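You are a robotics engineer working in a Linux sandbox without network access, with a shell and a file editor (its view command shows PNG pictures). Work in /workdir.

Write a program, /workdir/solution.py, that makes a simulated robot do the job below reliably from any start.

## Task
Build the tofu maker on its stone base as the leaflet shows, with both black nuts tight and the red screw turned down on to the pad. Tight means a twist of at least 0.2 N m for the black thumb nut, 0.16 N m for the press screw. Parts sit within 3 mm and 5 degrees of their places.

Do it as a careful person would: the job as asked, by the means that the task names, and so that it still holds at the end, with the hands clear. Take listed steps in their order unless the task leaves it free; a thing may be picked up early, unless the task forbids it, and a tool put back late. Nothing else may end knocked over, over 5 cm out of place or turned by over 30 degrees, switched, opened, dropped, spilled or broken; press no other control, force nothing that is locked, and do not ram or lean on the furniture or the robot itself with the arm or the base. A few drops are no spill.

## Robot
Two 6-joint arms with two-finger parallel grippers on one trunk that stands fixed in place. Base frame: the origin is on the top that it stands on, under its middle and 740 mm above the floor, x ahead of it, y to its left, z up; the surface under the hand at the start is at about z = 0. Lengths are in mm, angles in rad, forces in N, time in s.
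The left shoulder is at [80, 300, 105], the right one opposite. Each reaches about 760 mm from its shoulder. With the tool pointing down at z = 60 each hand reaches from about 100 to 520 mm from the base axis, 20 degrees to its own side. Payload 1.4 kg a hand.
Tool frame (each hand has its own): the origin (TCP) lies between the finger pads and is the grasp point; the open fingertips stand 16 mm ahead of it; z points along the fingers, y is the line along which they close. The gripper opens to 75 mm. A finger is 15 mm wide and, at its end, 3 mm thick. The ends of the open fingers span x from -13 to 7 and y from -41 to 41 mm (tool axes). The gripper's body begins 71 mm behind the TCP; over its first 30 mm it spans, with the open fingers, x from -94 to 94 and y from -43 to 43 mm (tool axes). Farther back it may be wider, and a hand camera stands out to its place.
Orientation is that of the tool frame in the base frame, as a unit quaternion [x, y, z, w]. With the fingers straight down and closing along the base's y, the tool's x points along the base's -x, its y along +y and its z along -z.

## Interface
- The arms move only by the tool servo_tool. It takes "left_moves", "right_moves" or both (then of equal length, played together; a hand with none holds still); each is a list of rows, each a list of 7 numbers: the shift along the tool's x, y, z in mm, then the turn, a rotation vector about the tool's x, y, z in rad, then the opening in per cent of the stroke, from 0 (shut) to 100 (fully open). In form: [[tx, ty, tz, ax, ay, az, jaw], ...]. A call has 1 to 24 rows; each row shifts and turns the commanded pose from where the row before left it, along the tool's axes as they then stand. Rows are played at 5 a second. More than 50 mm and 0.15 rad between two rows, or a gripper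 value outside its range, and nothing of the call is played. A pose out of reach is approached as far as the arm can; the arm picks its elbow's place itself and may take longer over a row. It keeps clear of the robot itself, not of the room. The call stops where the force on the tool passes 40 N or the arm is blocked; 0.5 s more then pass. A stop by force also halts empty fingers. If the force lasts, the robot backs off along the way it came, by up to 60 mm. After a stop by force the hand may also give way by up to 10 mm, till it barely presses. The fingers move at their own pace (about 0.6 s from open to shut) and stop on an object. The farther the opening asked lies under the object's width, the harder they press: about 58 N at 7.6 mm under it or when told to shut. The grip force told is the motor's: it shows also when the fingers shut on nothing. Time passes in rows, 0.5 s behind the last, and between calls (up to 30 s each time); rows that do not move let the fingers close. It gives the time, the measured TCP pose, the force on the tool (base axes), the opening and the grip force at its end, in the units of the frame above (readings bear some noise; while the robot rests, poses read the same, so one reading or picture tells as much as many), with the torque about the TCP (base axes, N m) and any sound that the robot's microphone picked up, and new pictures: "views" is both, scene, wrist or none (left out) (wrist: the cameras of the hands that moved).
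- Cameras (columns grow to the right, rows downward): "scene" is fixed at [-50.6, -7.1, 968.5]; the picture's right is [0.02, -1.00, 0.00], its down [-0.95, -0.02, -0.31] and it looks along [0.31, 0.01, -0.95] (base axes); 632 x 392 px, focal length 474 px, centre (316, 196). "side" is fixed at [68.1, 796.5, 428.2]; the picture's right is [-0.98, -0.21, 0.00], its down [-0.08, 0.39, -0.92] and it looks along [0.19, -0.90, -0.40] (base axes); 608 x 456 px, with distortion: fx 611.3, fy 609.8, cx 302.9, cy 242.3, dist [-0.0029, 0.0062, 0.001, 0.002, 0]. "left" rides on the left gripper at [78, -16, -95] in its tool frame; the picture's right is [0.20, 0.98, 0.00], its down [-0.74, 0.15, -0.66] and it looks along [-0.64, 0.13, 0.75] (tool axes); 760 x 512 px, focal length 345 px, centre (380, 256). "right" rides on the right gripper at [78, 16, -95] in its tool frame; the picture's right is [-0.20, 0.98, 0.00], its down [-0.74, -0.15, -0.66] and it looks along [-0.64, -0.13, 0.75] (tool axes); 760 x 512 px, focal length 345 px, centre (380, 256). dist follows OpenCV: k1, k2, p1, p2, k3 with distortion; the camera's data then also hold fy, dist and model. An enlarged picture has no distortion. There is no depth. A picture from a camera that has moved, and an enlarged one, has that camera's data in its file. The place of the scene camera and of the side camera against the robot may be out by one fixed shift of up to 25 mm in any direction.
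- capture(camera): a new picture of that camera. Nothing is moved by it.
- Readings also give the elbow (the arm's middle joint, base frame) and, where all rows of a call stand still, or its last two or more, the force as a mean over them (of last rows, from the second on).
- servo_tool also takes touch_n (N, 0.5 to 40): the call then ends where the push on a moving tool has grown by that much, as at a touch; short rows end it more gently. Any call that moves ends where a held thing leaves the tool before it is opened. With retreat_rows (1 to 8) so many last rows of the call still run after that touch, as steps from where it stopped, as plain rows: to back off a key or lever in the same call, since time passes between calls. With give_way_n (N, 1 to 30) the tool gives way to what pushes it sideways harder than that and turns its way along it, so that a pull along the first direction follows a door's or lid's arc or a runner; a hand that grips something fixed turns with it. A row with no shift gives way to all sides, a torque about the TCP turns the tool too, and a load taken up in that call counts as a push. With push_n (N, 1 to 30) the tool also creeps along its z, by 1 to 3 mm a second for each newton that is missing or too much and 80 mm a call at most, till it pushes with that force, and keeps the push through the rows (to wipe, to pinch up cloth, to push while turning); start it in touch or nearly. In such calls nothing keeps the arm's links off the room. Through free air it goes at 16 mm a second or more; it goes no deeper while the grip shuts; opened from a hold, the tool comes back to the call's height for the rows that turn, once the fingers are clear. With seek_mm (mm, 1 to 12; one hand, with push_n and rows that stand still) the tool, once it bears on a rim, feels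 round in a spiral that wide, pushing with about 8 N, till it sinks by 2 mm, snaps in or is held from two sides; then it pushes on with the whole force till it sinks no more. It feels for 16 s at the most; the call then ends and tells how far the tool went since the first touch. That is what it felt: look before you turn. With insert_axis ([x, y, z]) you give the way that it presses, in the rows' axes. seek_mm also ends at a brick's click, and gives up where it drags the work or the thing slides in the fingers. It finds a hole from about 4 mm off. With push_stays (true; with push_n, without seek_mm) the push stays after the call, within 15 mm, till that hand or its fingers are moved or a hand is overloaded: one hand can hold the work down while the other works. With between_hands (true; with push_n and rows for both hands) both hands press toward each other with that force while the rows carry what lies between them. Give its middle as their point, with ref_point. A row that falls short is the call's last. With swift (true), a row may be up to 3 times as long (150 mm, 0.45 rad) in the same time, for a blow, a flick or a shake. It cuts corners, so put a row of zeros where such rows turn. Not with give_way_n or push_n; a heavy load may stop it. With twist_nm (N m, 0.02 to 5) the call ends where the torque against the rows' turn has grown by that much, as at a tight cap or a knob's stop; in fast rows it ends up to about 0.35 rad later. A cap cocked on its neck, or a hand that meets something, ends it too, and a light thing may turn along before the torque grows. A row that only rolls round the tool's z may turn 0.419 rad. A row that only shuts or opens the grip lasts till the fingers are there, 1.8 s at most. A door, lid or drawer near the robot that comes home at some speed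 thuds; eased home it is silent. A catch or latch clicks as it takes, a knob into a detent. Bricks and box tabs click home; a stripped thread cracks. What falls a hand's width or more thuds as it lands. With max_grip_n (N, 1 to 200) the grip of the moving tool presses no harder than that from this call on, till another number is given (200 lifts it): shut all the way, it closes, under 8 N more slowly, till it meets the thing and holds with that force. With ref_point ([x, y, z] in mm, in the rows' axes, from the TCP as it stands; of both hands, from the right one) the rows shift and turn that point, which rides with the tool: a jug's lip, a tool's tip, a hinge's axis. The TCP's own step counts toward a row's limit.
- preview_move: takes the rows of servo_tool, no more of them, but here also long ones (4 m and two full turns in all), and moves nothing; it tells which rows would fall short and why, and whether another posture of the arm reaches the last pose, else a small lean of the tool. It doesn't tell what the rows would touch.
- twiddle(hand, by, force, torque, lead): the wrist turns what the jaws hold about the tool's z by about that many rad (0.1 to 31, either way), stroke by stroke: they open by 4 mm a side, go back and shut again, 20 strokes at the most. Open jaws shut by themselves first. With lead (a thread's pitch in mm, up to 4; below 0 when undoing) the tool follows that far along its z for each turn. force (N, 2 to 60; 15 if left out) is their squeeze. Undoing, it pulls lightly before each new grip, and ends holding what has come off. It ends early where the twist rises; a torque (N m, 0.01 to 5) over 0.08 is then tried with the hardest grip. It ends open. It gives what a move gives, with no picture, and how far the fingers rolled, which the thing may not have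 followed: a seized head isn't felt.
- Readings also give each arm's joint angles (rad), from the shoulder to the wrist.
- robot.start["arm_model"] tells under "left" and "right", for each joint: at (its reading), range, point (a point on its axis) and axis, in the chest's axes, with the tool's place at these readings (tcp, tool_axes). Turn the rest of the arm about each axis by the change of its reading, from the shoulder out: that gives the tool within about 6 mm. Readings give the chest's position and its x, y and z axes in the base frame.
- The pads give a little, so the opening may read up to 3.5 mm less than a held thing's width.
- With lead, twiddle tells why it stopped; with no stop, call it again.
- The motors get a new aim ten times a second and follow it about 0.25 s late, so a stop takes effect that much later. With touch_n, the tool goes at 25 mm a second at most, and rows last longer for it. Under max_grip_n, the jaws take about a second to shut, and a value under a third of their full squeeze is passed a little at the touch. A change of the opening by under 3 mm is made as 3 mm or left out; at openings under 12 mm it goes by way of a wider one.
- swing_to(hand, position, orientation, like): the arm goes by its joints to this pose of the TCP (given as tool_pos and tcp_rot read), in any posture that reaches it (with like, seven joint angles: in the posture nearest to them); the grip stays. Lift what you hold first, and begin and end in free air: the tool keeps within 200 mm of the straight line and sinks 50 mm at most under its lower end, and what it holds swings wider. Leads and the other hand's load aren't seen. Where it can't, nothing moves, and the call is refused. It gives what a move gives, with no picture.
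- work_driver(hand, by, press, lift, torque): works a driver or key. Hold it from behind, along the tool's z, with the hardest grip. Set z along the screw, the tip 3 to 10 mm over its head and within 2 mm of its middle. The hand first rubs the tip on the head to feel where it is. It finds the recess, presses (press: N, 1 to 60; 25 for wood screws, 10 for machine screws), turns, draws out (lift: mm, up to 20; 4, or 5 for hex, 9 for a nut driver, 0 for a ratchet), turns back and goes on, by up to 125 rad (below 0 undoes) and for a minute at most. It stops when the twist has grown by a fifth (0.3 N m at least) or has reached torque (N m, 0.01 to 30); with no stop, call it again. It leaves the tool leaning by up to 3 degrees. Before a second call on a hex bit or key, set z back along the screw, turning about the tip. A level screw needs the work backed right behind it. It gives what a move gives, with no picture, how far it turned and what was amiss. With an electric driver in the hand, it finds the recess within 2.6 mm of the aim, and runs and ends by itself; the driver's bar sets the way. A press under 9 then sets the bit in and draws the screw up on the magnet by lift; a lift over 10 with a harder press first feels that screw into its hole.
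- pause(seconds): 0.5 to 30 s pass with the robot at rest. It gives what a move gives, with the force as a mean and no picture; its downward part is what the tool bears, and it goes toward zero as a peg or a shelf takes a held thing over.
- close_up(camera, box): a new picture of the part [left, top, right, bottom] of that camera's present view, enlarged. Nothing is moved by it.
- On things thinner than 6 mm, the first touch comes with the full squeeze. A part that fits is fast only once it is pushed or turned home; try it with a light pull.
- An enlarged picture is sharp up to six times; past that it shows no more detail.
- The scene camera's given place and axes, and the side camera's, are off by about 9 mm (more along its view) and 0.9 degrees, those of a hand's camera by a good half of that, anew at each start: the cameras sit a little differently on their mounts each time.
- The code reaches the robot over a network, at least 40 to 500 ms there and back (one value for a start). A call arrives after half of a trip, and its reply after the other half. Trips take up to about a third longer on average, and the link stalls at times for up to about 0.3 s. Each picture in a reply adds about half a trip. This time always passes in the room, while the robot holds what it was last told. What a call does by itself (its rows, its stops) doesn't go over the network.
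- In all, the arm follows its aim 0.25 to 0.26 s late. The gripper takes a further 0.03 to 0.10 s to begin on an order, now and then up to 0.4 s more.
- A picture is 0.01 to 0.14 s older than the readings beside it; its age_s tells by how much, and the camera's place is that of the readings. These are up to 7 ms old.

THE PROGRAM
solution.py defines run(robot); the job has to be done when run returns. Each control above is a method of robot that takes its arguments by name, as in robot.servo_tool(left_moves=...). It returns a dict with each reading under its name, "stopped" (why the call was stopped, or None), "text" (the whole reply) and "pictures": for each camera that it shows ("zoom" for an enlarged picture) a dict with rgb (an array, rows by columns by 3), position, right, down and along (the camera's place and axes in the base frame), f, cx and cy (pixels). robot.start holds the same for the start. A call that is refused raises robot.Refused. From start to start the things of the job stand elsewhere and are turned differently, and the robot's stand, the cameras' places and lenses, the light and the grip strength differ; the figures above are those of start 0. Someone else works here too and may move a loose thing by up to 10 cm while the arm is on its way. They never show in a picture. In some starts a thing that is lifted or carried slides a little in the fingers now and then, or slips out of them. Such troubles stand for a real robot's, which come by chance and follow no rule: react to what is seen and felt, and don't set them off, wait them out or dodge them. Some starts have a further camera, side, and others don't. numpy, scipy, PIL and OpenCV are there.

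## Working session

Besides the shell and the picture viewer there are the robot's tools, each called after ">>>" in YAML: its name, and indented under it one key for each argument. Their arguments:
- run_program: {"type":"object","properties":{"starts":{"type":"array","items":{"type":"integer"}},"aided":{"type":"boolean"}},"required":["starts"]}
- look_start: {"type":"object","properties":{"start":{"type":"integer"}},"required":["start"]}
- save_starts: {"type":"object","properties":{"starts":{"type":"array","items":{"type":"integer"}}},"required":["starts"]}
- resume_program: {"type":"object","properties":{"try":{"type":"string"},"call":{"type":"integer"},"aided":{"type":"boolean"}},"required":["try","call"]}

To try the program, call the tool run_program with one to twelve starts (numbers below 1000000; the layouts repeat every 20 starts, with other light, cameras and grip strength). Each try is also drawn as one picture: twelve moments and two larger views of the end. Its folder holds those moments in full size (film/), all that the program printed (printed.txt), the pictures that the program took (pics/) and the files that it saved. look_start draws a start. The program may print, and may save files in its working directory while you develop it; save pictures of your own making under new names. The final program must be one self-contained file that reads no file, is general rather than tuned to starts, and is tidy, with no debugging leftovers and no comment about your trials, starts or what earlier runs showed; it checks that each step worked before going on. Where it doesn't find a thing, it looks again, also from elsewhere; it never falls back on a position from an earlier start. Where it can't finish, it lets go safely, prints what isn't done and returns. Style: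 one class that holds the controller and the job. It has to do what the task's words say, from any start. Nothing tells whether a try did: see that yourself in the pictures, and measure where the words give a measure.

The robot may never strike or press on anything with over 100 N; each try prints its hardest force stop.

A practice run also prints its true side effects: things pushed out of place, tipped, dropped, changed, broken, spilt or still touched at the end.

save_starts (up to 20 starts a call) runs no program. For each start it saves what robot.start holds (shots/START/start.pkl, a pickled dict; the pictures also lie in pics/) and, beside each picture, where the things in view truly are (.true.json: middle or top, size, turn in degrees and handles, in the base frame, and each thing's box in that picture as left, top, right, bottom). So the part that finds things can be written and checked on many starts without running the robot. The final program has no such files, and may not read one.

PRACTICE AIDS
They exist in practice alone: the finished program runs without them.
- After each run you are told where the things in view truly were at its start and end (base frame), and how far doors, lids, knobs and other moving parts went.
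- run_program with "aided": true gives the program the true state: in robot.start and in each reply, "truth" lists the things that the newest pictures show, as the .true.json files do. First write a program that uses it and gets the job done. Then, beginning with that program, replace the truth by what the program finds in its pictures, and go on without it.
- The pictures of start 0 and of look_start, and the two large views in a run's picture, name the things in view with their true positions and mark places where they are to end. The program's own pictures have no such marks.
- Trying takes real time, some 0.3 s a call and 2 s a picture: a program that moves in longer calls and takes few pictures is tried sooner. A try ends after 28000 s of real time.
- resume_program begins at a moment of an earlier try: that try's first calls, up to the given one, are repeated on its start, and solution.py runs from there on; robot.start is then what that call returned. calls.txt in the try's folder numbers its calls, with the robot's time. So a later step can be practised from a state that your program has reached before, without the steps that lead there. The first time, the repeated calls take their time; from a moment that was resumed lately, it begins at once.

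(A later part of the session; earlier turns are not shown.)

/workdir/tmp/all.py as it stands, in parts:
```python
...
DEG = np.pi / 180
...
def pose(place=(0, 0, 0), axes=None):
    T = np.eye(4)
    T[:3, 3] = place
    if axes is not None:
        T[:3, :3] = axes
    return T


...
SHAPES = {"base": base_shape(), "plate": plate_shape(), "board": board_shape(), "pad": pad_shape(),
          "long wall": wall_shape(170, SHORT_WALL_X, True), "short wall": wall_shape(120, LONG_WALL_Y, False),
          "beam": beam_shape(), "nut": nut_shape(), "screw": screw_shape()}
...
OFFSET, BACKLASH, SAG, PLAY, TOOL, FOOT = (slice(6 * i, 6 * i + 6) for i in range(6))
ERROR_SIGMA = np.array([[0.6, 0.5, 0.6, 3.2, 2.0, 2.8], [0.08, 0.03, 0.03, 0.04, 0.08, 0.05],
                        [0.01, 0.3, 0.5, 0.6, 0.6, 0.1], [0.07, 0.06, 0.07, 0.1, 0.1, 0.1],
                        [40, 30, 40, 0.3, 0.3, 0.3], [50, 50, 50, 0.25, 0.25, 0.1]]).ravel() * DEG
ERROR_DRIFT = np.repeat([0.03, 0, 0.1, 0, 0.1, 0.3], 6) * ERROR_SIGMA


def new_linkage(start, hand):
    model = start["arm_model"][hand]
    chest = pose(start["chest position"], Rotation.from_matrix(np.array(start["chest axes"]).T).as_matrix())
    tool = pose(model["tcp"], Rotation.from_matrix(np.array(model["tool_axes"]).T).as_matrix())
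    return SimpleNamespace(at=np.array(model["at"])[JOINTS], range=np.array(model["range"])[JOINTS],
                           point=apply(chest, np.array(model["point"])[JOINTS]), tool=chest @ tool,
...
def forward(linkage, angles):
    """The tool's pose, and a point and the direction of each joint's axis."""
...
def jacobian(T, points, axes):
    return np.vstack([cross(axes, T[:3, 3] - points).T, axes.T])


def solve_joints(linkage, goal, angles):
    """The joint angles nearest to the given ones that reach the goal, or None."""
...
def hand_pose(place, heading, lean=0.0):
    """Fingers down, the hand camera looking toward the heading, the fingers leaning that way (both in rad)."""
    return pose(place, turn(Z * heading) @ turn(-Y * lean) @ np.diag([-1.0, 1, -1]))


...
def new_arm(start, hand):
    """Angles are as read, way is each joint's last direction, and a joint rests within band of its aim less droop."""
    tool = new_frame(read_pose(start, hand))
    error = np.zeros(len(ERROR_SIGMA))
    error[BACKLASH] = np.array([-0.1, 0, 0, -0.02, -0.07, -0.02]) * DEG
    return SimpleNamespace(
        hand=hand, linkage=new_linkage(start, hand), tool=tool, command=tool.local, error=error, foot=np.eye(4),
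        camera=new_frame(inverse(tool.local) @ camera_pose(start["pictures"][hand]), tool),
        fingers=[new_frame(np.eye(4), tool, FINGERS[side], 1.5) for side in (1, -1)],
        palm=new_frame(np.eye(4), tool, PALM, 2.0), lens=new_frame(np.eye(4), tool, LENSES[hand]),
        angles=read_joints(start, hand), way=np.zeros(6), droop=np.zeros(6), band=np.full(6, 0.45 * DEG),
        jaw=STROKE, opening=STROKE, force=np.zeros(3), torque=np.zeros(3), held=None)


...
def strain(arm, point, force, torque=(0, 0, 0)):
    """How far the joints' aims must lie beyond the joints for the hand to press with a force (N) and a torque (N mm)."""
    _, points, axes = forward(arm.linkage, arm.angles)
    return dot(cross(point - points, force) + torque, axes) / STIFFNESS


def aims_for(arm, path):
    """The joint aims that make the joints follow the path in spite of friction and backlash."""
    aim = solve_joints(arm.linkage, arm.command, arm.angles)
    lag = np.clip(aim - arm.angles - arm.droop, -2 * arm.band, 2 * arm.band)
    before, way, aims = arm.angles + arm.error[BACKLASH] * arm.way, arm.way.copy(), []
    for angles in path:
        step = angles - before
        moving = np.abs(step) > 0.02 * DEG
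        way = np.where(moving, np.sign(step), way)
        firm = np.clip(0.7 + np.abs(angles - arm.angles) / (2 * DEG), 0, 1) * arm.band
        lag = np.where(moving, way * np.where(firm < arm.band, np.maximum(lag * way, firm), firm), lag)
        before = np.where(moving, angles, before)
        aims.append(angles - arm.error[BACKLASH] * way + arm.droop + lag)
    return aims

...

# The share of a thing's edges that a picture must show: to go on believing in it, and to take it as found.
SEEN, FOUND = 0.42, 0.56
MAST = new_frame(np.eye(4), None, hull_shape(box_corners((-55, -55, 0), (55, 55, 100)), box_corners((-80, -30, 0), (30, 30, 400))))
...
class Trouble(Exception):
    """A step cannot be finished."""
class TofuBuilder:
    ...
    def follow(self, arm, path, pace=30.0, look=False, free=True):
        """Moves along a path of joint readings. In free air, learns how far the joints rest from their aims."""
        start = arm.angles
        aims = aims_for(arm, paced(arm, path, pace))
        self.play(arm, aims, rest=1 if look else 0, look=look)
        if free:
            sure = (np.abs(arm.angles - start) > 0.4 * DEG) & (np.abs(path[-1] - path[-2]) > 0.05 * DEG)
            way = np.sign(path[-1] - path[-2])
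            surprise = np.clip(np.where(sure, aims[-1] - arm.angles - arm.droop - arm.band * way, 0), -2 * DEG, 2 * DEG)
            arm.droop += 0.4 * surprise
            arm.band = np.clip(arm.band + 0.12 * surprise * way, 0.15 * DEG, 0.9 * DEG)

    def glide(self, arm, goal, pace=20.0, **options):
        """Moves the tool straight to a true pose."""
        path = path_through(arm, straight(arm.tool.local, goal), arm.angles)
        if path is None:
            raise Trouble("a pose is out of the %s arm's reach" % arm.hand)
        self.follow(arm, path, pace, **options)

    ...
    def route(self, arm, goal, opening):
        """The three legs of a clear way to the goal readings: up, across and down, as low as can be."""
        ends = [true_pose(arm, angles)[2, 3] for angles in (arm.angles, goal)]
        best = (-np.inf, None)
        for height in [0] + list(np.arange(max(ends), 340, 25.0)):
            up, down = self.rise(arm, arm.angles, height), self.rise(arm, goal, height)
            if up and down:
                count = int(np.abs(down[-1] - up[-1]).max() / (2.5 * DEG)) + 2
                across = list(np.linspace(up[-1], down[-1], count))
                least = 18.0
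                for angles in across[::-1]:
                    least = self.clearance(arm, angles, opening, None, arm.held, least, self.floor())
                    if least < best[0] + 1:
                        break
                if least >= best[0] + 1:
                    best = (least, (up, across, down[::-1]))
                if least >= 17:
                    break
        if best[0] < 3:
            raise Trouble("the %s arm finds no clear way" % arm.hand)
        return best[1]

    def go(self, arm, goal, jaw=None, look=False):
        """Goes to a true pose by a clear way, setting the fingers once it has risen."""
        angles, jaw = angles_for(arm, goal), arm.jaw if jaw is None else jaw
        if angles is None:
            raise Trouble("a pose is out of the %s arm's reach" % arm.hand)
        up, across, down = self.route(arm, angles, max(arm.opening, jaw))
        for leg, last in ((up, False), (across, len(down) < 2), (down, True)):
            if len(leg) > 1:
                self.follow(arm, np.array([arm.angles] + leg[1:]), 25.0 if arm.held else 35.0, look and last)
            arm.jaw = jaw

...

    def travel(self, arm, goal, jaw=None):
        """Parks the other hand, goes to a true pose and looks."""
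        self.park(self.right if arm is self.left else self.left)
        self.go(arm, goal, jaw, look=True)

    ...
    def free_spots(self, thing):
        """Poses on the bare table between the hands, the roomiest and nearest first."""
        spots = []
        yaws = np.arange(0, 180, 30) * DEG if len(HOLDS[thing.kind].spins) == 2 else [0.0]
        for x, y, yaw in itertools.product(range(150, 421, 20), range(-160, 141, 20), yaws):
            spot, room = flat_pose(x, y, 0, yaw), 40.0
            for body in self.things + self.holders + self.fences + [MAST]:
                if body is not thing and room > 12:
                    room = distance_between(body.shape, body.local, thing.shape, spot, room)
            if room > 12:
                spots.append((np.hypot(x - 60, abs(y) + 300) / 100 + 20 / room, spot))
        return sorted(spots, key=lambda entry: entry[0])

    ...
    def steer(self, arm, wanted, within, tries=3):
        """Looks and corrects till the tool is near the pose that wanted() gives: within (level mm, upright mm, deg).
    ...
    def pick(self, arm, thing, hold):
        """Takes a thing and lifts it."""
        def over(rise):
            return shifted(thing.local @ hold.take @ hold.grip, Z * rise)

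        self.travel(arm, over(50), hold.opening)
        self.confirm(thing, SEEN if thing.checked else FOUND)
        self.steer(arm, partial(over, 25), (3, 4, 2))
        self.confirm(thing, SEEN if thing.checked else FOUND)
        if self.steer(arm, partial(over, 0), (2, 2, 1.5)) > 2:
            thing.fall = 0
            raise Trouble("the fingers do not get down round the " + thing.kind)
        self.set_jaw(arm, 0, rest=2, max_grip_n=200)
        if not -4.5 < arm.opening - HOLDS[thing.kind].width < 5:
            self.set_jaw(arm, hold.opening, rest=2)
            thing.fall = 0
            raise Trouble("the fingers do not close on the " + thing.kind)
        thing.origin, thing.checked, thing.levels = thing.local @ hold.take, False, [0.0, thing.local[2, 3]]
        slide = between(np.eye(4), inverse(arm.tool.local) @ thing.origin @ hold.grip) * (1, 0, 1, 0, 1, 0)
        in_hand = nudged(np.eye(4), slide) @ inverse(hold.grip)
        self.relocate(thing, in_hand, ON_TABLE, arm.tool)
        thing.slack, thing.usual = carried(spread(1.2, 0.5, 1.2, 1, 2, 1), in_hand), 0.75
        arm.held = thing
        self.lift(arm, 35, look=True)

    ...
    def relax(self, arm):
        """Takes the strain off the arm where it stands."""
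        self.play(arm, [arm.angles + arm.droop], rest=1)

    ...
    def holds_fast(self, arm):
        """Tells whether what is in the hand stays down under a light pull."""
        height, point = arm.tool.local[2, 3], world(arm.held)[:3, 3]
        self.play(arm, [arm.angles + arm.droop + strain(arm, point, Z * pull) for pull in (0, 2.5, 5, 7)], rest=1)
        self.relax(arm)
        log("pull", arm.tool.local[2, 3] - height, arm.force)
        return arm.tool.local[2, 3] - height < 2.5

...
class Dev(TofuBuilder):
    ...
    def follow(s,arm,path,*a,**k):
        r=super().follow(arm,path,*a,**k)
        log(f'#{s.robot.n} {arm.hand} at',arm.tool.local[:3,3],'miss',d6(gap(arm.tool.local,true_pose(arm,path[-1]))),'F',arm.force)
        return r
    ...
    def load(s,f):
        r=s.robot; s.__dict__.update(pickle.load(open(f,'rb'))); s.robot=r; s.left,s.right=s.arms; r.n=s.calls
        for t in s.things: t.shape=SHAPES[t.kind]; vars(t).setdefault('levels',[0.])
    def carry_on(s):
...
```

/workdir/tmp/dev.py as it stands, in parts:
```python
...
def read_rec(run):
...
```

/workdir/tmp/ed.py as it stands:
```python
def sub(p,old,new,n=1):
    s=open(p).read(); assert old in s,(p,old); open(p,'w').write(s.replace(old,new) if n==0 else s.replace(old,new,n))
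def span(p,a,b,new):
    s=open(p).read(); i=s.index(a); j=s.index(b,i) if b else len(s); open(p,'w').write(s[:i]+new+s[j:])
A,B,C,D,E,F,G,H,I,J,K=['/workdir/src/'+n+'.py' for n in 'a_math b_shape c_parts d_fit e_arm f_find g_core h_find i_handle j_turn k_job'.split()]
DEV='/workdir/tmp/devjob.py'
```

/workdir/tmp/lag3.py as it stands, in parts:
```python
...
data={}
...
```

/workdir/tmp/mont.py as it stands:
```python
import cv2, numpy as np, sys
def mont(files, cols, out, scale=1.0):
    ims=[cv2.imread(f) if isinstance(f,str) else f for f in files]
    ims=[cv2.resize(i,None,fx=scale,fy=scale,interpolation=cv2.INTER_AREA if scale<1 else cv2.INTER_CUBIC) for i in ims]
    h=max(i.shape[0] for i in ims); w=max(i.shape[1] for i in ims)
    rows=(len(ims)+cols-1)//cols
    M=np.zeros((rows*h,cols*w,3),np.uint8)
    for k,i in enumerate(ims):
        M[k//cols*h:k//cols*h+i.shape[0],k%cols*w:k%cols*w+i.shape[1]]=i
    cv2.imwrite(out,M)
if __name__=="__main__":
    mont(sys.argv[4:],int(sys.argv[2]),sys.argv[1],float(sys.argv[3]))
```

```bash
cd /workdir/tmp && python3 - <<'EOF'
from ed import *
sub(E,'''ERROR_DRIFT = np.repeat([0.03, 0, 0.1, 0, 0.1, 0.3], 6) * ERROR_SIGMA
''','''ERROR_DRIFT = np.repeat([0.03, 0, 0.1, 0, 0.1, 0.3], 6) * ERROR_SIGMA

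# The terms of how far a joint rests from its aim: its friction band, its droop, and a shift of the commanded pose.
BAND = slice(0, 6)
LAG_START = np.r_[np.array([0.27, 0.6, 0.52, 0.4, 0.42, 0.45]) * DEG, np.zeros(9)]
LAG_SIGMA = np.repeat([0.12 * DEG, 0.25 * DEG, 2.0], [6, 6, 3])
LAG_DRIFT = np.repeat([0.01 * DEG, 0.06 * DEG, 0.4], [6, 6, 3])
''')
sub(E,'"""Angles are as read, way is each joint\'s last direction, and a joint rests within band of its aim less droop."""','"""Angles are as read, and way is each joint\'s last direction."""')
sub(E,'droop=np.zeros(6), band=np.full(6, 0.45 * DEG),','lag=LAG_START, lag_cov=np.diag(LAG_SIGMA ** 2),')
span(E,'def aims_for(',None,'''def lag_terms(arm, angles, way):
    """The matrix that turns an arm's lag terms into how far the aims lie beyond the joints."""
    shifts = np.linalg.lstsq(jacobian(*forward(arm.linkage, angles)), np.eye(6, 3), rcond=1e-5)[0]
    return np.hstack([np.diag(way), np.eye(6), np.clip(shifts, -DEG, DEG)])


def slack_aim(arm, angles):
    """The aims that leave the joints at these readings with no strain."""
    return angles + lag_terms(arm, angles, np.zeros(6)) @ arm.lag


def learn_lag(arm, before, aim, last_step):
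    """Learns from where the joints came to rest in free air, and from those that stuck under more than their band."""
    moved = (np.abs(arm.angles - before) > 0.4 * DEG) & (np.abs(last_step) > 0.05 * DEG)
    pull = aim - slack_aim(arm, arm.angles)
    told = moved | (np.abs(pull) > 1.6 * arm.lag[BAND])
    terms = lag_terms(arm, arm.angles, np.where(moved, np.sign(last_step), 1.6 * np.sign(pull)))[told]
    surprise = (aim - arm.angles)[told] - terms @ arm.lag
    cov = arm.lag_cov + np.diag(LAG_DRIFT ** 2) * min(0.1 + np.abs(arm.angles - before).max(), 1)
    gain = cov @ terms.T @ np.linalg.inv(terms @ cov @ terms.T + np.diag((DEG ** 2 + surprise ** 2) / 16))
    arm.lag, arm.lag_cov = arm.lag + gain @ surprise, cov - gain @ terms @ cov


def aims_for(arm, path):
    """The joint aims that make the joints follow the path in spite of friction and backlash."""
    band = arm.lag[BAND]
    lag = np.clip(solve_joints(arm.linkage, arm.command, arm.angles) - slack_aim(arm, arm.angles), -2 * band, 2 * band)
    before, way, aims = arm.angles + arm.error[BACKLASH] * arm.way, arm.way.copy(), []
    for angles in path:
        step = angles - before
        moving = np.abs(step) > 0.02 * DEG
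        way = np.where(moving, np.sign(step), way)
        firm = np.clip(0.7 + np.abs(angles - arm.angles) / (2 * DEG), 0, 1) * band
        lag = np.where(moving, way * np.where(firm < band, np.maximum(lag * way, firm), firm), lag)
        before = np.where(moving, angles, before)
        aims.append(slack_aim(arm, angles) - arm.error[BACKLASH] * way + lag)
    return aims
''')
span(G,'            sure = (np.abs(arm.angles - start)','    def glide(','''            learn_lag(arm, start, aims[-1], path[-1] - path[-2])

''')
sub(I,'[arm.angles + arm.droop]','[slack_aim(arm, arm.angles)]')
sub(J,'[arm.angles + arm.droop + strain','[slack_aim(arm, arm.angles) + strain')
sub(G,'''"""The three legs of a clear way to the goal readings: up, across and down, as low as can be."""''','''"""The three legs of a clear way to the goal readings: up, across and down, as low as can be; or None."""''')
sub(G,'''        if best[0] < 3:
            raise Trouble("the %s arm finds no clear way" % arm.hand)
        return best[1]
''','''        return best[1] if best[0] >= 3 else None
''')
span(G,'        up, across, down = self.route(','    def travel(','''        legs = self.route(arm, angles, max(arm.opening, jaw))
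        if legs is None and goal is not PARKS[arm.hand]:
            self.park(arm)
            legs = self.route(arm, angles, max(arm.opening, jaw))
        if legs is None:
            raise Trouble("the %s arm finds no clear way" % arm.hand)
        for leg, last in zip(legs, (False, len(legs[2]) < 2, True)):
            if len(leg) > 1:
                self.follow(arm, np.array([arm.angles] + leg[1:]), 25.0 if arm.held else 35.0, look and last)
            arm.jaw = jaw

    def park(self, arm):
        if np.linalg.norm(PARKS[arm.hand][:3, 3] - arm.tool.local[:3, 3]) > 40:
            self.go(arm, PARKS[arm.hand])

''')
sub(G,'''
# The share of a thing's edges''','''PARKS = {hand: hand_pose((290, side * 370, 225), side * 10 * DEG, 22 * DEG) for hand, side in (("left", 1), ("right", -1))}

# The share of a thing's edges''')
sub(I,'np.hypot(x - 60, abs(y) + 300) / 100 + 20 / room','np.hypot(x - 60, abs(y) + 300) / 100 + max(200 - x, 0) / 30 + 20 / room')
sub(I,'if self.steer(arm, partial(over, 0), (2, 2, 1.5)) > 2:','if self.steer(arm, partial(over, 0), (2, 2, 1.5), 5) > 2:')
sub(DEV,"        for t in s.things: t.shape=SHAPES","        for a in s.arms: vars(a).setdefault('lag',LAG_START); vars(a).setdefault('lag_cov',np.diag(LAG_SIGMA**2))\n        for t in s.things: t.shape=SHAPES")
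EOF
grep -n "droop\|arm.band" ../src/*.py; cat > lag4.py <<'EOF'
from lag3 import *
st=read_rec('030_start80')[0][2]; R=[]
for k,o in data.items():
    arm=new_arm(read_rec(f'030_start{k}')[0][2],'left'); res=[]
    for e in o:
        if e['n']>400: break
        arm.angles=e['q']; ok=(np.abs(e['dq'])>0.4*DEG)&(np.abs(e['last'])>0.05*DEG)
        if e['rows']>2 and e['T'][2,3]>60:
            r=e['lag']-lag_terms(arm,e['q'],np.sign(e['last']))@arm.lag
            if e['n']>30 and ok.any(): res.append(np.where(ok,r,np.nan)/DEG)
            learn_lag(arm,e['q']-e['dq'],e['aim'],e['last'])
    print(k,np.sqrt(np.nanmean(np.array(res)**2,0)),arm.lag[:12]/DEG,arm.lag[12:])
EOF
OMP_NUM_THREADS=1 python3 lag4.py
```

```text
../src/e_arm.py:17:# The terms of how far a joint rests from its aim: its friction band, its droop, and a shift of the commanded pose.
80 [0.2  0.32 0.33 0.34 0.42 0.25] [ 0.28  0.66  0.53  0.41  0.35  0.31  0.12 -0.04  0.   -0.21  0.19  0.02] [ 0.05  2.06 -1.  ]
81 [0.16 0.31 0.33 0.35 0.37 0.63] [ 0.28  0.62  0.48  0.38  0.55  0.64  0.28 -0.57 -0.06 -0.03 -0.34 -0.79] [ 3.7   2.44 -2.32]
83 [0.15 0.27 0.35 0.32 0.24 0.43] [ 0.27  0.61  0.58  0.33  0.37  0.71  0.46 -0.22  0.18  0.31  0.08 -0.54] [ 1.03  4.96 -0.09]
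85 [0.17 0.31 0.33 0.3  0.31 0.25] [ 0.28  0.55  0.56  0.46  0.49  0.37  0.03  0.01 -0.29  0.13  0.08  0.09] [-2.37 -1.19 -1.06]
86 [0.15 0.29 0.32 0.31 0.24 0.24] [ 0.27  0.57  0.47  0.43  0.39  0.48  0.59 -0.08  0.05 -0.14  0.11  0.04] [ 0.23  3.57 -1.19]
87 [0.21 0.27 0.28 0.36 0.38 0.28] [ 0.23  0.54  0.61  0.47  0.44  0.42  0.02  0.24 -0.16 -0.4   0.15 -0.16] [-0.09 -0.19 -0.33]
88 [0.15 0.31 0.32 0.32 0.27 0.26] [ 0.23  0.59  0.53  0.42  0.48  0.48 -0.11  0.26 -0.67  0.51  0.04  0.04] [-0.81 -1.43  5.66]
89 [0.16 0.32 0.44 0.33 0.36 0.67] [ 0.22  0.66  0.58  0.51  0.42  0.59  0.53 -0.34  0.37 -0.4  -0.15 -0.48] [-0.33  2.34  0.68]
90 [0.18 0.32 0.43 0.35 0.36 0.56] [ 0.38  0.54  0.61  0.62  0.37  0.69  0.19 -0.7   0.33  0.03 -0.49 -0.74] [ 3.61  1.91 -1.29]
91 [0.14 0.32 0.33 0.33 0.28 0.26] [ 0.2   0.62  0.5   0.37  0.38  0.48  0.44  0.18 -0.22 -0.2   0.13  0.25] [ 0.82  1.43 -2.97]
```

```bash
cd /workdir/tmp && cat > x.py <<'EOF'
from dev import *
rec=read_rec('029_start63')
for n in (87,90):
  for t in rec[n][2].get('truth',[]):
    if 'long' in t['name'] or 'rack' in t['name']: print(n,t)
print([(n,list(r[2]['pictures'])) for n,r in enumerate(rec) if n>82 and r[2]['pictures']])
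fs=[r[2]['pictures'][c]['file'] for n,r in enumerate(rec) if 82<n<100 for c in r[2]['pictures']]
mont(fs[:4],2,'/tmp/m.png',0.8)
L=new_linkage(rec[0][2],'left'); print(L.range/DEG, L.point, L.axis)
EOF
OMP_NUM_THREADS=1 python3 x.py
```

```text
87 {'name': 'long mould wall', 'centre': [296.0, 135.0, 62.0], 'size': [170.0, 12.0, 60.0], 'yaw': 83.0, 'tilt': 0, 'foot_top_z': [32.0, 92.0]}
87 {'name': 'long mould wall', 'centre': [268.0, -283.0, 26.0], 'size': [170.0, 12.0, 60.0], 'yaw': -22.0, 'tilt': 90, 'foot_top_z': [20.0, 32.0]}
87 {'name': 'drying rack', 'centre': [259.0, -247.0, 10.0], 'size': [60.0, 168.0, 20.0], 'yaw': -15.0, 'tilt': 0, 'foot_top_z': [0.0, 20.0]}
90 {'name': 'long mould wall', 'centre': [296.0, 135.0, 62.0], 'size': [170.0, 12.0, 60.0], 'yaw': 83.0, 'tilt': 0, 'foot_top_z': [32.0, 92.0]}
90 {'name': 'long mould wall', 'centre': [268.0, -283.0, 26.0], 'size': [170.0, 12.0, 60.0], 'yaw': -22.0, 'tilt': 90, 'foot_top_z': [20.0, 32.0]}
90 {'name': 'drying rack', 'centre': [259.0, -247.0, 10.0], 'size': [60.0, 168.0, 20.0], 'yaw': -15.0, 'tilt': 0, 'foot_top_z': [0.0, 20.0]}
[(86, ['right']), (89, ['right']), (90, ['right']), (91, ['right']), (94, ['right']), (97, ['right']), (100, ['right']), (103, ['right']), (106, ['right']), (109, ['right']), (112, ['right']), (115, ['right']), (118, ['right']), (121, ['right']), (124, ['right'])]
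[[-148.  173.]
 [ -88.  118.]
 [   2.  175.]
 [ -88.   88.]
 [   2.  178.]
 [-118.  118.]] [[ 59.9 300.   64.1]
 [ 79.9 300.1 105. ]
 [192.2 300.5 344. ]
 [444.4 301.6 343.3]
 [483.2 301.8 269. ]
 [443.4 301.2 234.1]] [[ 0.  0. -1.]
 [-0.  1.  0.]
 [-0.  1.  0.]
 [-0.  1.  0.]
 [ 1.  0. -0.]
 [ 0.  0.  1.]]
```

View /tmp/m.png

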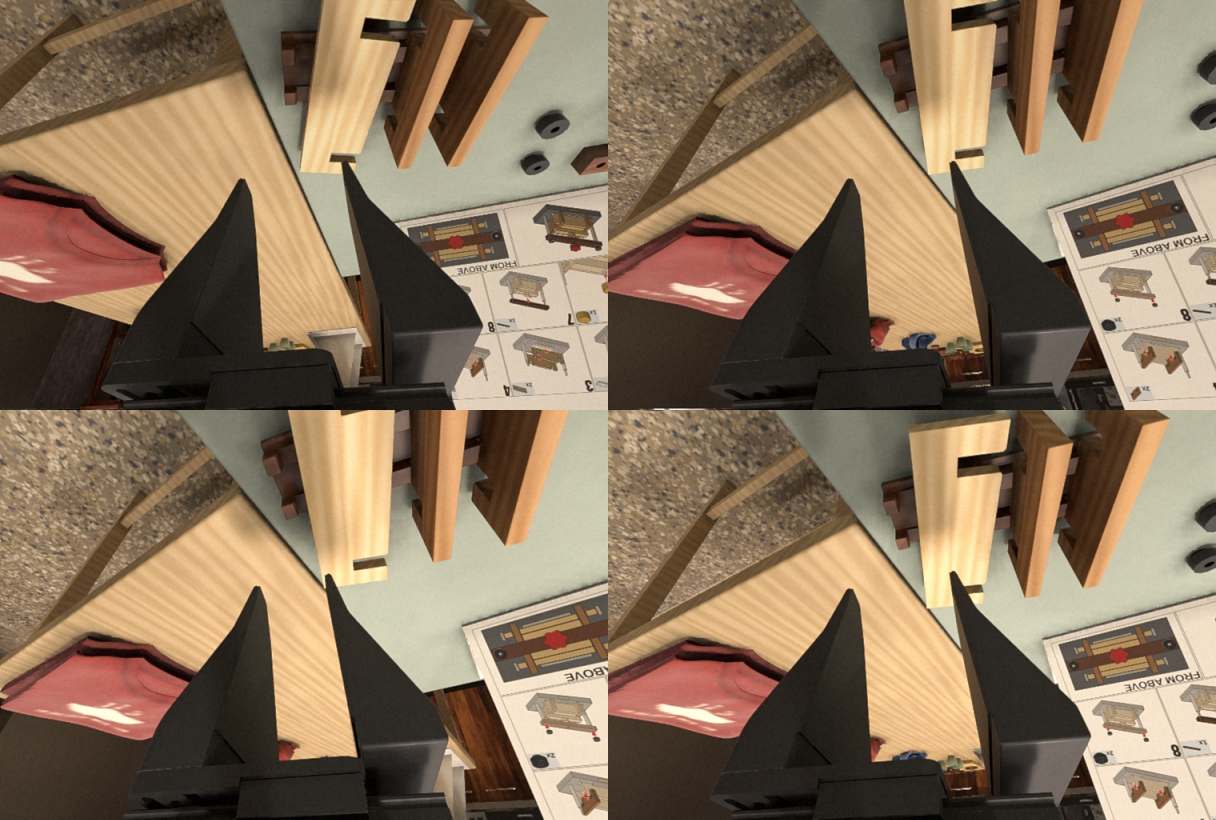

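```bash
cd /workdir && cat build.sh && wc -l src/* && cat tmp/full.py
```

```text
#!/bin/bash
# build.sh final | build.sh <dev file>
cd /workdir
if [ "$1" = final ]; then cat src/*.py > solution.py; else cat $(ls src/*.py | grep -v z_run) tmp/devjob.py "$1" > solution.py; fi
python3 -m py_compile solution.py && wc -l solution.py
   100 src/a_math.py
   133 src/b_shape.py
   144 src/c_parts.py
   237 src/d_fit.py
   230 src/e_arm.py
   142 src/f_find.py
   387 src/g_core.py
   176 src/h_find.py
   238 src/i_handle.py
   138 src/j_turn.py
   101 src/k_job.py
     4 src/z_run.py
  2030 total
def run(robot):
    if robot.start['t']>100:
        robot.close_up(camera='scene',box=[200,60,420,220]); robot.capture(camera='scene')
        try: robot.capture(camera='side')
        except Exception as e: print(e)
        robot.capture(camera='right')
        return
    s=Dev(robot)
    try: s.build()
    except Exception as e: traceback.print_exc(file=LOG[0]); print('CRASH',s.robot.n,repr(e))
    log('END',s.robot.n,s.robot.last['t'],time.process_time())
```

```bash
cd /workdir && cat src/a_math* src/b_shape* src/c_parts*
```

```text
import itertools
from contextlib import suppress
from functools import partial
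from types import SimpleNamespace

import cv2
import numpy as np
from scipy.linalg import block_diag
from scipy.spatial import ConvexHull
from scipy.spatial.transform import Rotation

X, Y, Z = np.eye(3)
DEG = np.pi / 180


# ---------------------------------------------------------------- rigid motions

def unit(v):
    v = np.asarray(v, float)
    return v / np.maximum(np.linalg.norm(v, axis=-1, keepdims=True), 1e-12)


def dot(a, b):
    return np.einsum("...i,...i->...", a, b)


def cross(a, b):
    a, b = np.asarray(a, float), np.asarray(b, float)
    return a[..., [1, 2, 0]] * b[..., [2, 0, 1]] - a[..., [2, 0, 1]] * b[..., [1, 2, 0]]


def turn(vector):
    return cv2.Rodrigues(np.asarray(vector, float))[0]


def turn_vector(matrix):
    return Rotation.from_matrix(matrix).as_rotvec()


def pose(place=(0, 0, 0), axes=None):
    T = np.eye(4)
    T[:3, 3] = place
    if axes is not None:
        T[:3, :3] = axes
    return T


def flat_pose(x, y, z=0.0, yaw=0.0):
    return pose((x, y, z), turn(Z * yaw))


def inverse(T):
    return pose(-T[:3, :3].T @ T[:3, 3], T[:3, :3].T)


def apply(T, points):
    return np.asarray(points, float) @ T[:3, :3].T + T[:3, 3]


def nudged(T, step):
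    """T after a shift and a turn along its own axes."""
    return T @ pose(step[:3], turn(step[3:]))


def between(A, B):
    """The shift and turn, along A's axes, that lead from A to B."""
    D = inverse(A) @ B
    return np.r_[D[:3, 3], turn_vector(D[:3, :3])]


def shifted(T, shift):
    return pose(T[:3, 3] + shift, T[:3, :3])


def yaw_of(T):
    return np.arctan2(T[1, 0], T[0, 0])


def wrap(angle, period=2 * np.pi):
    return (angle + period / 2) % period - period / 2


def spread(*sigmas):
    """A pose covariance from three sigmas in mm and three in degrees."""
    return np.diag((np.array(sigmas, float) * [1, 1, 1, DEG, DEG, DEG]) ** 2)


def carrier(T):
    """The matrix that turns a small motion of a frame into that of a frame that rides on it at T."""
    R = T[:3, :3].T
    return np.block([[R, R @ cross(T[:3, 3], np.eye(3))], [np.zeros((3, 3)), R]])


def carried(cov, T):
    return carrier(T) @ cov @ carrier(T).T


def levelled(T, height):
    return flat_pose(*T[:2, 3], height, yaw_of(T))


# ---------------------------------------------------------------- shapes
# A shape is a list of short edge pieces, which are matched with the pictures,
# and a list of convex solids, which hide what lies behind them.

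CONVEX, CONCAVE, TUBE = range(3)
PIECE_MM = 4.0


def new_shape():
    return SimpleNamespace(rows=[], solids=[], skins=[])


def add_pieces(shape, points, tangents, face_a, face_b, length, radius, kind, weight):
    n = len(points)
    vectors = [np.broadcast_to(v, (n, 3)) for v in (points, tangents, face_a, face_b)]
    shape.rows.append(np.hstack(vectors + [np.tile([length, radius, kind, weight], (n, 1))]))


def add_line(shape, start, end, face_a, face_b, radius=0.0, kind=CONVEX, weight=1.0):
    start, end = np.array(start, float), np.array(end, float)
    along = unit(end - start)
    length = np.linalg.norm(end - start) - 2 * (0.5 if kind == TUBE else radius + 0.3)
    n = max(1, round(length / PIECE_MM))
    offsets = ((np.arange(n) + 0.5) / n - 0.5) * length
    add_pieces(shape, (start + end) / 2 + offsets[:, None] * along, along, unit(face_a), unit(face_b),
               length / n, radius, kind, weight)


def add_rim(shape, centre, size, face_a, face_b, radius=0.0, kind=CONVEX, weight=1.0):
    """A level circle; its two faces are given as (outward, upward)."""
    n = int(np.clip(round(size * 2), 8, 24))
    angles = (np.arange(n) + 0.5) * 2 * np.pi / n
    out = np.c_[np.cos(angles), np.sin(angles), np.zeros(n)]
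    a, b = (unit(out * face[0] + Z * face[1]) for face in (face_a, face_b))
    add_pieces(shape, centre + out * size, cross(Z, out), a, b, 2 * np.pi * size / n, radius, kind, weight)


def add_solid(shape, corners):
    """A convex solid: its planes, and points all along its edges."""
    corners = np.array(corners, float)
    hull = ConvexHull(corners)
    planes = hull.equations.round(6)
    skin = [corners[hull.vertices]]
    for face, neighbours in enumerate(hull.neighbors):
        for k, other in enumerate(neighbours):
            if face < other and planes[face, :3] @ planes[other, :3] < 0.9999:
                a, b = corners[np.delete(hull.simplices[face], k)]
                skin.append(np.linspace(a, b, int(np.linalg.norm(b - a) / 7) + 2)[1:-1])
    shape.solids.append(np.unique(planes, axis=0))
    shape.skins.append(np.vstack(skin))


def box_corners(low, high):
    return np.array([(x, y, z) for x in (low[0], high[0]) for y in (low[1], high[1]) for z in (low[2], high[2])], float)


def add_prism(shape, outline, axes, span, radius=0.0, weight=1.0):
    """The edges of a counter-clockwise outline, drawn out along the third axis."""
    u, v, w = axes
    corners = [u * a + v * b for a, b in outline]
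    sides = [unit(corners[(i + 1) % len(corners)] - c) for i, c in enumerate(corners)]
    normals = [u * (side @ v) - v * (side @ u) for side in sides]
    for i, corner in enumerate(corners):
        following = corners[(i + 1) % len(corners)]
        for level, face in zip(span, (-w, w)):
            add_line(shape, corner + w * level, following + w * level, normals[i], face, radius, weight=weight)
        convex = sides[i] @ normals[i - 1] < 0
        add_line(shape, corner + w * span[0], corner + w * span[1], normals[i - 1], normals[i],
                 radius if convex else 0.0, CONVEX if convex else CONCAVE, weight)


def add_box(shape, centre, size, radius=0.0, weight=1.0):
    """A box that stands on the given centre of its underside."""
    low = np.array(centre, float) - [size[0] / 2, size[1] / 2, 0]
    high = low + size
    outline = [(low[0], low[1]), (high[0], low[1]), (high[0], high[1]), (low[0], high[1])]
    add_prism(shape, outline, (X, Y, Z), (low[2], high[2]), radius, weight)
    add_solid(shape, box_corners(low, high))


def add_turned(shape, foot, profile, radius=0.0, weight=1.0):
    """An upright turned part, from its (radius, height) profile, bottom first."""
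    foot = np.array(foot, float)
    faces = [(0, -1)] + [unit([b[1] - a[1], a[0] - b[0]]) for a, b in zip(profile, profile[1:])] + [(0, 1)]
    for i, (size, height) in enumerate(profile):
        add_rim(shape, foot + Z * height, size, faces[i], faces[i + 1], radius, weight=weight)
    for (size, low), (next_size, high) in zip(profile, profile[1:]):
        if size == next_size:
            for side in (X, -X):
                add_line(shape, foot + Z * low, foot + Z * high, side, side, size, TUBE, weight)
    angles = np.arange(12) * np.pi / 6
    add_solid(shape, [foot + (size * np.cos(a), size * np.sin(a), height) for size, height in profile for a in angles])


def add_hole(shape, centre, size, up=1, weight=1.0):
    add_rim(shape, np.array(centre, float), size, (0, up), (-1, 0), weight=weight)


def ball_round(points):
    centre = (points.min(0) + points.max(0)) / 2
    return centre, np.linalg.norm(points - centre, axis=1).max()


def finished(shape):
    rows = np.vstack(shape.rows) if shape.rows else np.zeros((0, 16))
    skin = np.vstack(shape.skins)
    return SimpleNamespace(point=rows[:, 0:3], tangent=rows[:, 3:6], face_a=rows[:, 6:9], face_b=rows[:, 9:12],
                           length=rows[:, 12], radius=rows[:, 13], kind=rows[:, 14], weight=rows[:, 15],
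                           solids=shape.solids, balls=[ball_round(s) for s in shape.skins],
                           skin=skin, ball=ball_round(skin))


def distance_to(shape, points, limit):
    """How near the points (in the shape's frame) come to its solids, up to the limit."""
    for planes, (centre, size) in zip(shape.solids, shape.balls):
        near = points[dot(points - centre, points - centre) < (size + max(limit, 0)) ** 2]
        if len(near):
            limit = min(limit, (near @ planes[:, :3].T + planes[:, 3]).max(1).min())
    return limit


def distance_between(a, pose_a, b, pose_b, limit):
    """The gap between two shapes, up to the limit; below 0 where they overlap."""
    T = inverse(pose_a) @ pose_b
    if np.linalg.norm(apply(T, b.ball[0]) - a.ball[0]) > a.ball[1] + b.ball[1] + max(limit, 0):
        return limit
    return distance_to(b, apply(inverse(T), a.skin), distance_to(a, apply(T, b.skin), limit))


def distance_to_line(points, start, end):
    along = np.clip((points - start) @ (end - start) / dot(end - start, end - start), 0, 1)
    return np.linalg.norm(points - start - along[:, None] * (end - start), axis=1).min()

# ---------------------------------------------------------------- the kit and the gripper
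# Each part's frame lies in the middle of its underside, x along its length.

SLAB_TOP, POST_X, SHOULDER, POST_TOP = 32.0, 108.0, 142.0, 176.0
LONG_WALL_Y, SHORT_WALL_X, WALL_HEIGHT = 37.0, 61.0, 60.0


def base_shape():
    s = new_shape()
    add_box(s, (0, 0, 0), (250, 130, SLAB_TOP), 3.0, 0.7)
    for side in (-1, 1):
        add_turned(s, (side * POST_X, 0, 0), [(7.5, SLAB_TOP), (7.5, SHOULDER)])
        add_turned(s, (side * POST_X, 0, 0), [(4, SHOULDER), (4, POST_TOP - 1), (3, POST_TOP)])
        add_turned(s, (side * 30, 0, SLAB_TOP), [(4, 0), (4, 7.5), (2.5, 9)])
        add_box(s, (0, side * 46.8, SLAB_TOP), (90, 5.5, 8), 1.3, 0.6)
        for end in (-1, 1):
            add_box(s, (end * 89, side * LONG_WALL_Y, SLAB_TOP), (5.5, 20, 8), 1.3, 0.6)
    return finished(s)


def plate_shape():
    s = new_shape()
    add_box(s, (0, 0, 0), (108, 60, 12), 0.6)
    for side in (-1, 1):
        add_hole(s, (side * 30, 0, 12), 4.8)
        for k in range(-3, 4):
            add_hole(s, (k * 15, side * 18, 12), 1.8)
    return finished(s)


def wall_shape(length, notch_x, notches_up):
    end, inner, outer, top, floor = length / 2, notch_x - 6.5, notch_x + 6.5, WALL_HEIGHT, 29.5
    half = [(end, 0), (end, top), (outer, top), (outer, floor), (inner, floor), (inner, top)]
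    ring = half + [(-x, z) for x, z in half[::-1]]
    blocks = [(-end, end, 0, floor), (-inner, inner, floor, top), (outer, end, floor, top), (-end, -outer, floor, top)]
    if not notches_up:
        ring = [(x, top - z) for x, z in ring[::-1]]
        blocks = [(a, b, top - high, top - low) for a, b, low, high in blocks]
    s = new_shape()
    add_prism(s, ring, (X, Z, Y), (-6, 6), 0.6)
    for a, b, low, high in blocks:
        add_solid(s, box_corners((a, -6, low), (b, 6, high)))
    return finished(s)


def board_shape():
    s = new_shape()
    add_box(s, (0, 0, 0), (107, 59, 12), 2.0)
    add_box(s, (0, 0, 12), (148, 22, 20), 2.0)
    add_turned(s, (0, 0, 32), [(4, 0), (4, 6.5), (2.5, 8)])
    return finished(s)


def pad_shape():
    s = new_shape()
    add_turned(s, (0, 0, 0), [(14, 0), (14, 14.5), (12.5, 16)])
    return finished(s)


def beam_shape():
    s = new_shape()
    add_box(s, (0, 0, 0), (246, 30, 20))
    for x, size in ((-POST_X, 4.6), (0, 5.3), (POST_X, 4.6)):
        add_hole(s, (x, 0, 20), size, weight=2.0)
    return finished(s)


def nut_shape():
    s = new_shape()
    add_turned(s, (0, 0, 0), [(8, 0), (8, 5)], weight=0.5)
    add_turned(s, (0, 0, 0), [(12.75, 5), (12.75, 16)])
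    add_hole(s, (0, 0, 16), 4.25)
    return finished(s)


def screw_shape():
    s = new_shape()
    add_turned(s, (0, 0, 0), [(4.7, 0), (4.7, 52)], weight=0.7)
    angles = (np.arange(48) + 0.5) * np.pi / 24
    size, rate = 19.25 + 2.6 * np.cos(6 * angles), -15.6 * np.sin(6 * angles)
    out = np.c_[np.cos(angles), np.sin(angles), np.zeros(48)]
    tangent = unit(out * rate[:, None] + cross(Z, out) * size[:, None])
    for height, face, radius in ((52, -Z, 0.5), (70, Z, 1.0)):
        add_pieces(s, out * size[:, None] + Z * height, tangent, cross(tangent, Z), face, 2.9, radius, CONVEX, 1.0)
    for lobe in range(6):
        axes = turn(Z * lobe * np.pi / 3)
        for side in (X, -X):
            add_line(s, axes @ (17.6, 0, 52), axes @ (17.6, 0, 69), side, side, 4.25, TUBE)
        lump = [(0, -8), (0, 8), (14, -8), (14, 8), (21.5, -1.5), (21.5, 1.5)]
        add_solid(s, [axes @ (x, y, z) for x, y in lump for z in (52, 70)])
    return finished(s)


def hull_shape(*hulls):
    s = new_shape()
    for corners in hulls:
        add_solid(s, corners)
    return finished(s)


def finger_shape(side):
    """A finger with its pad in the plane y = 0."""
    s = new_shape()
    flip = np.array([1, side, 1])
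    tip_in, tip_out, tip_back = (5.7, 0, 14.9), (5.7, 2.8, 14.9), (-6.9, 0, 14.9)
    knee, root_out, root_in, heel = (5.9, 7.5, -12.1), (5.8, 19.8, -41.1), (12.4, 2.8, -41.1), (-46.5, 1.8, -31.1)
    for start, end, faces in ((tip_in, root_in, (X, -Y)), (tip_out, knee, (X, Y)), (knee, root_out, (X, Y)),
                              (tip_in, tip_out, (X, Z)), (tip_in, tip_back, (-Y, Z)), (tip_back, heel, (-Y, Z - X))):
        start, end = flip * start, flip * end
        along = unit(end - start)
        add_line(s, start, end, *(flip * face - along * (flip * face @ along) for face in faces))
    levels = [(16, -7, 7, 0, 3), (-11, -29, 8, 0, 7.5), (-34, -50, 10, 1, 18), (-50, -76, 12, 1, 26), (-71, -94, 14, 1, 33)]
    for pair in zip(levels, levels[1:]):
        add_solid(s, [flip * (x, y, z) for z, back, front, inner, outer in pair
                      for x in (back, front) for y in (inner, outer)])
    return finished(s)


def palm_shape():
    angles = np.arange(8) * np.pi / 4
    motor = [(-44 + 34 * np.cos(a), 34 * np.sin(a), z) for a in angles for z in (-90, -200)]
    return hull_shape(box_corners((-94, -43, -92), (7, 43, -71)), box_corners((-90, -17, -112), (-70, 17, -90)), motor)


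def lens_shape(side):
    """The hand camera on its stalk; side is the sign of its y."""
    axes = np.array([[-0.203 * side, 0.979, 0], [-0.738, -0.153 * side, -0.657], [-0.643, -0.133 * side, 0.754]])
    cube = box_corners((-12, -12, -25), (12, 12, 0)) @ axes + (78, 16 * side, -95)
    stalk = np.vstack([box_corners((-6, -6, -6), (6, 6, 6)) + end for end in ((-15, 0, -135), (80, 17 * side, -112))])
    return hull_shape(cube, stalk)


FINGERS = {side: finger_shape(side) for side in (1, -1)}
PALM = palm_shape()
LENSES = {"left": lens_shape(-1), "right": lens_shape(1)}
SHAPES = {"base": base_shape(), "plate": plate_shape(), "board": board_shape(), "pad": pad_shape(),
          "long wall": wall_shape(170, SHORT_WALL_X, True), "short wall": wall_shape(120, LONG_WALL_Y, False),
          "beam": beam_shape(), "nut": nut_shape(), "screw": screw_shape()}

# What a part that stands raised at the start stands in: a stretch of the rack, or the screw's stand at any turn.
RACK = hull_shape(box_corners((-32, -22, 0), (32, 22, 20)))
STAND = hull_shape([(34 * np.cos(a), 34 * np.sin(a), z) for a in np.arange(12) * np.pi / 6 for z in (0, 32)])
HOLDERS = {"long wall": RACK, "short wall": RACK, "screw": STAND}
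```

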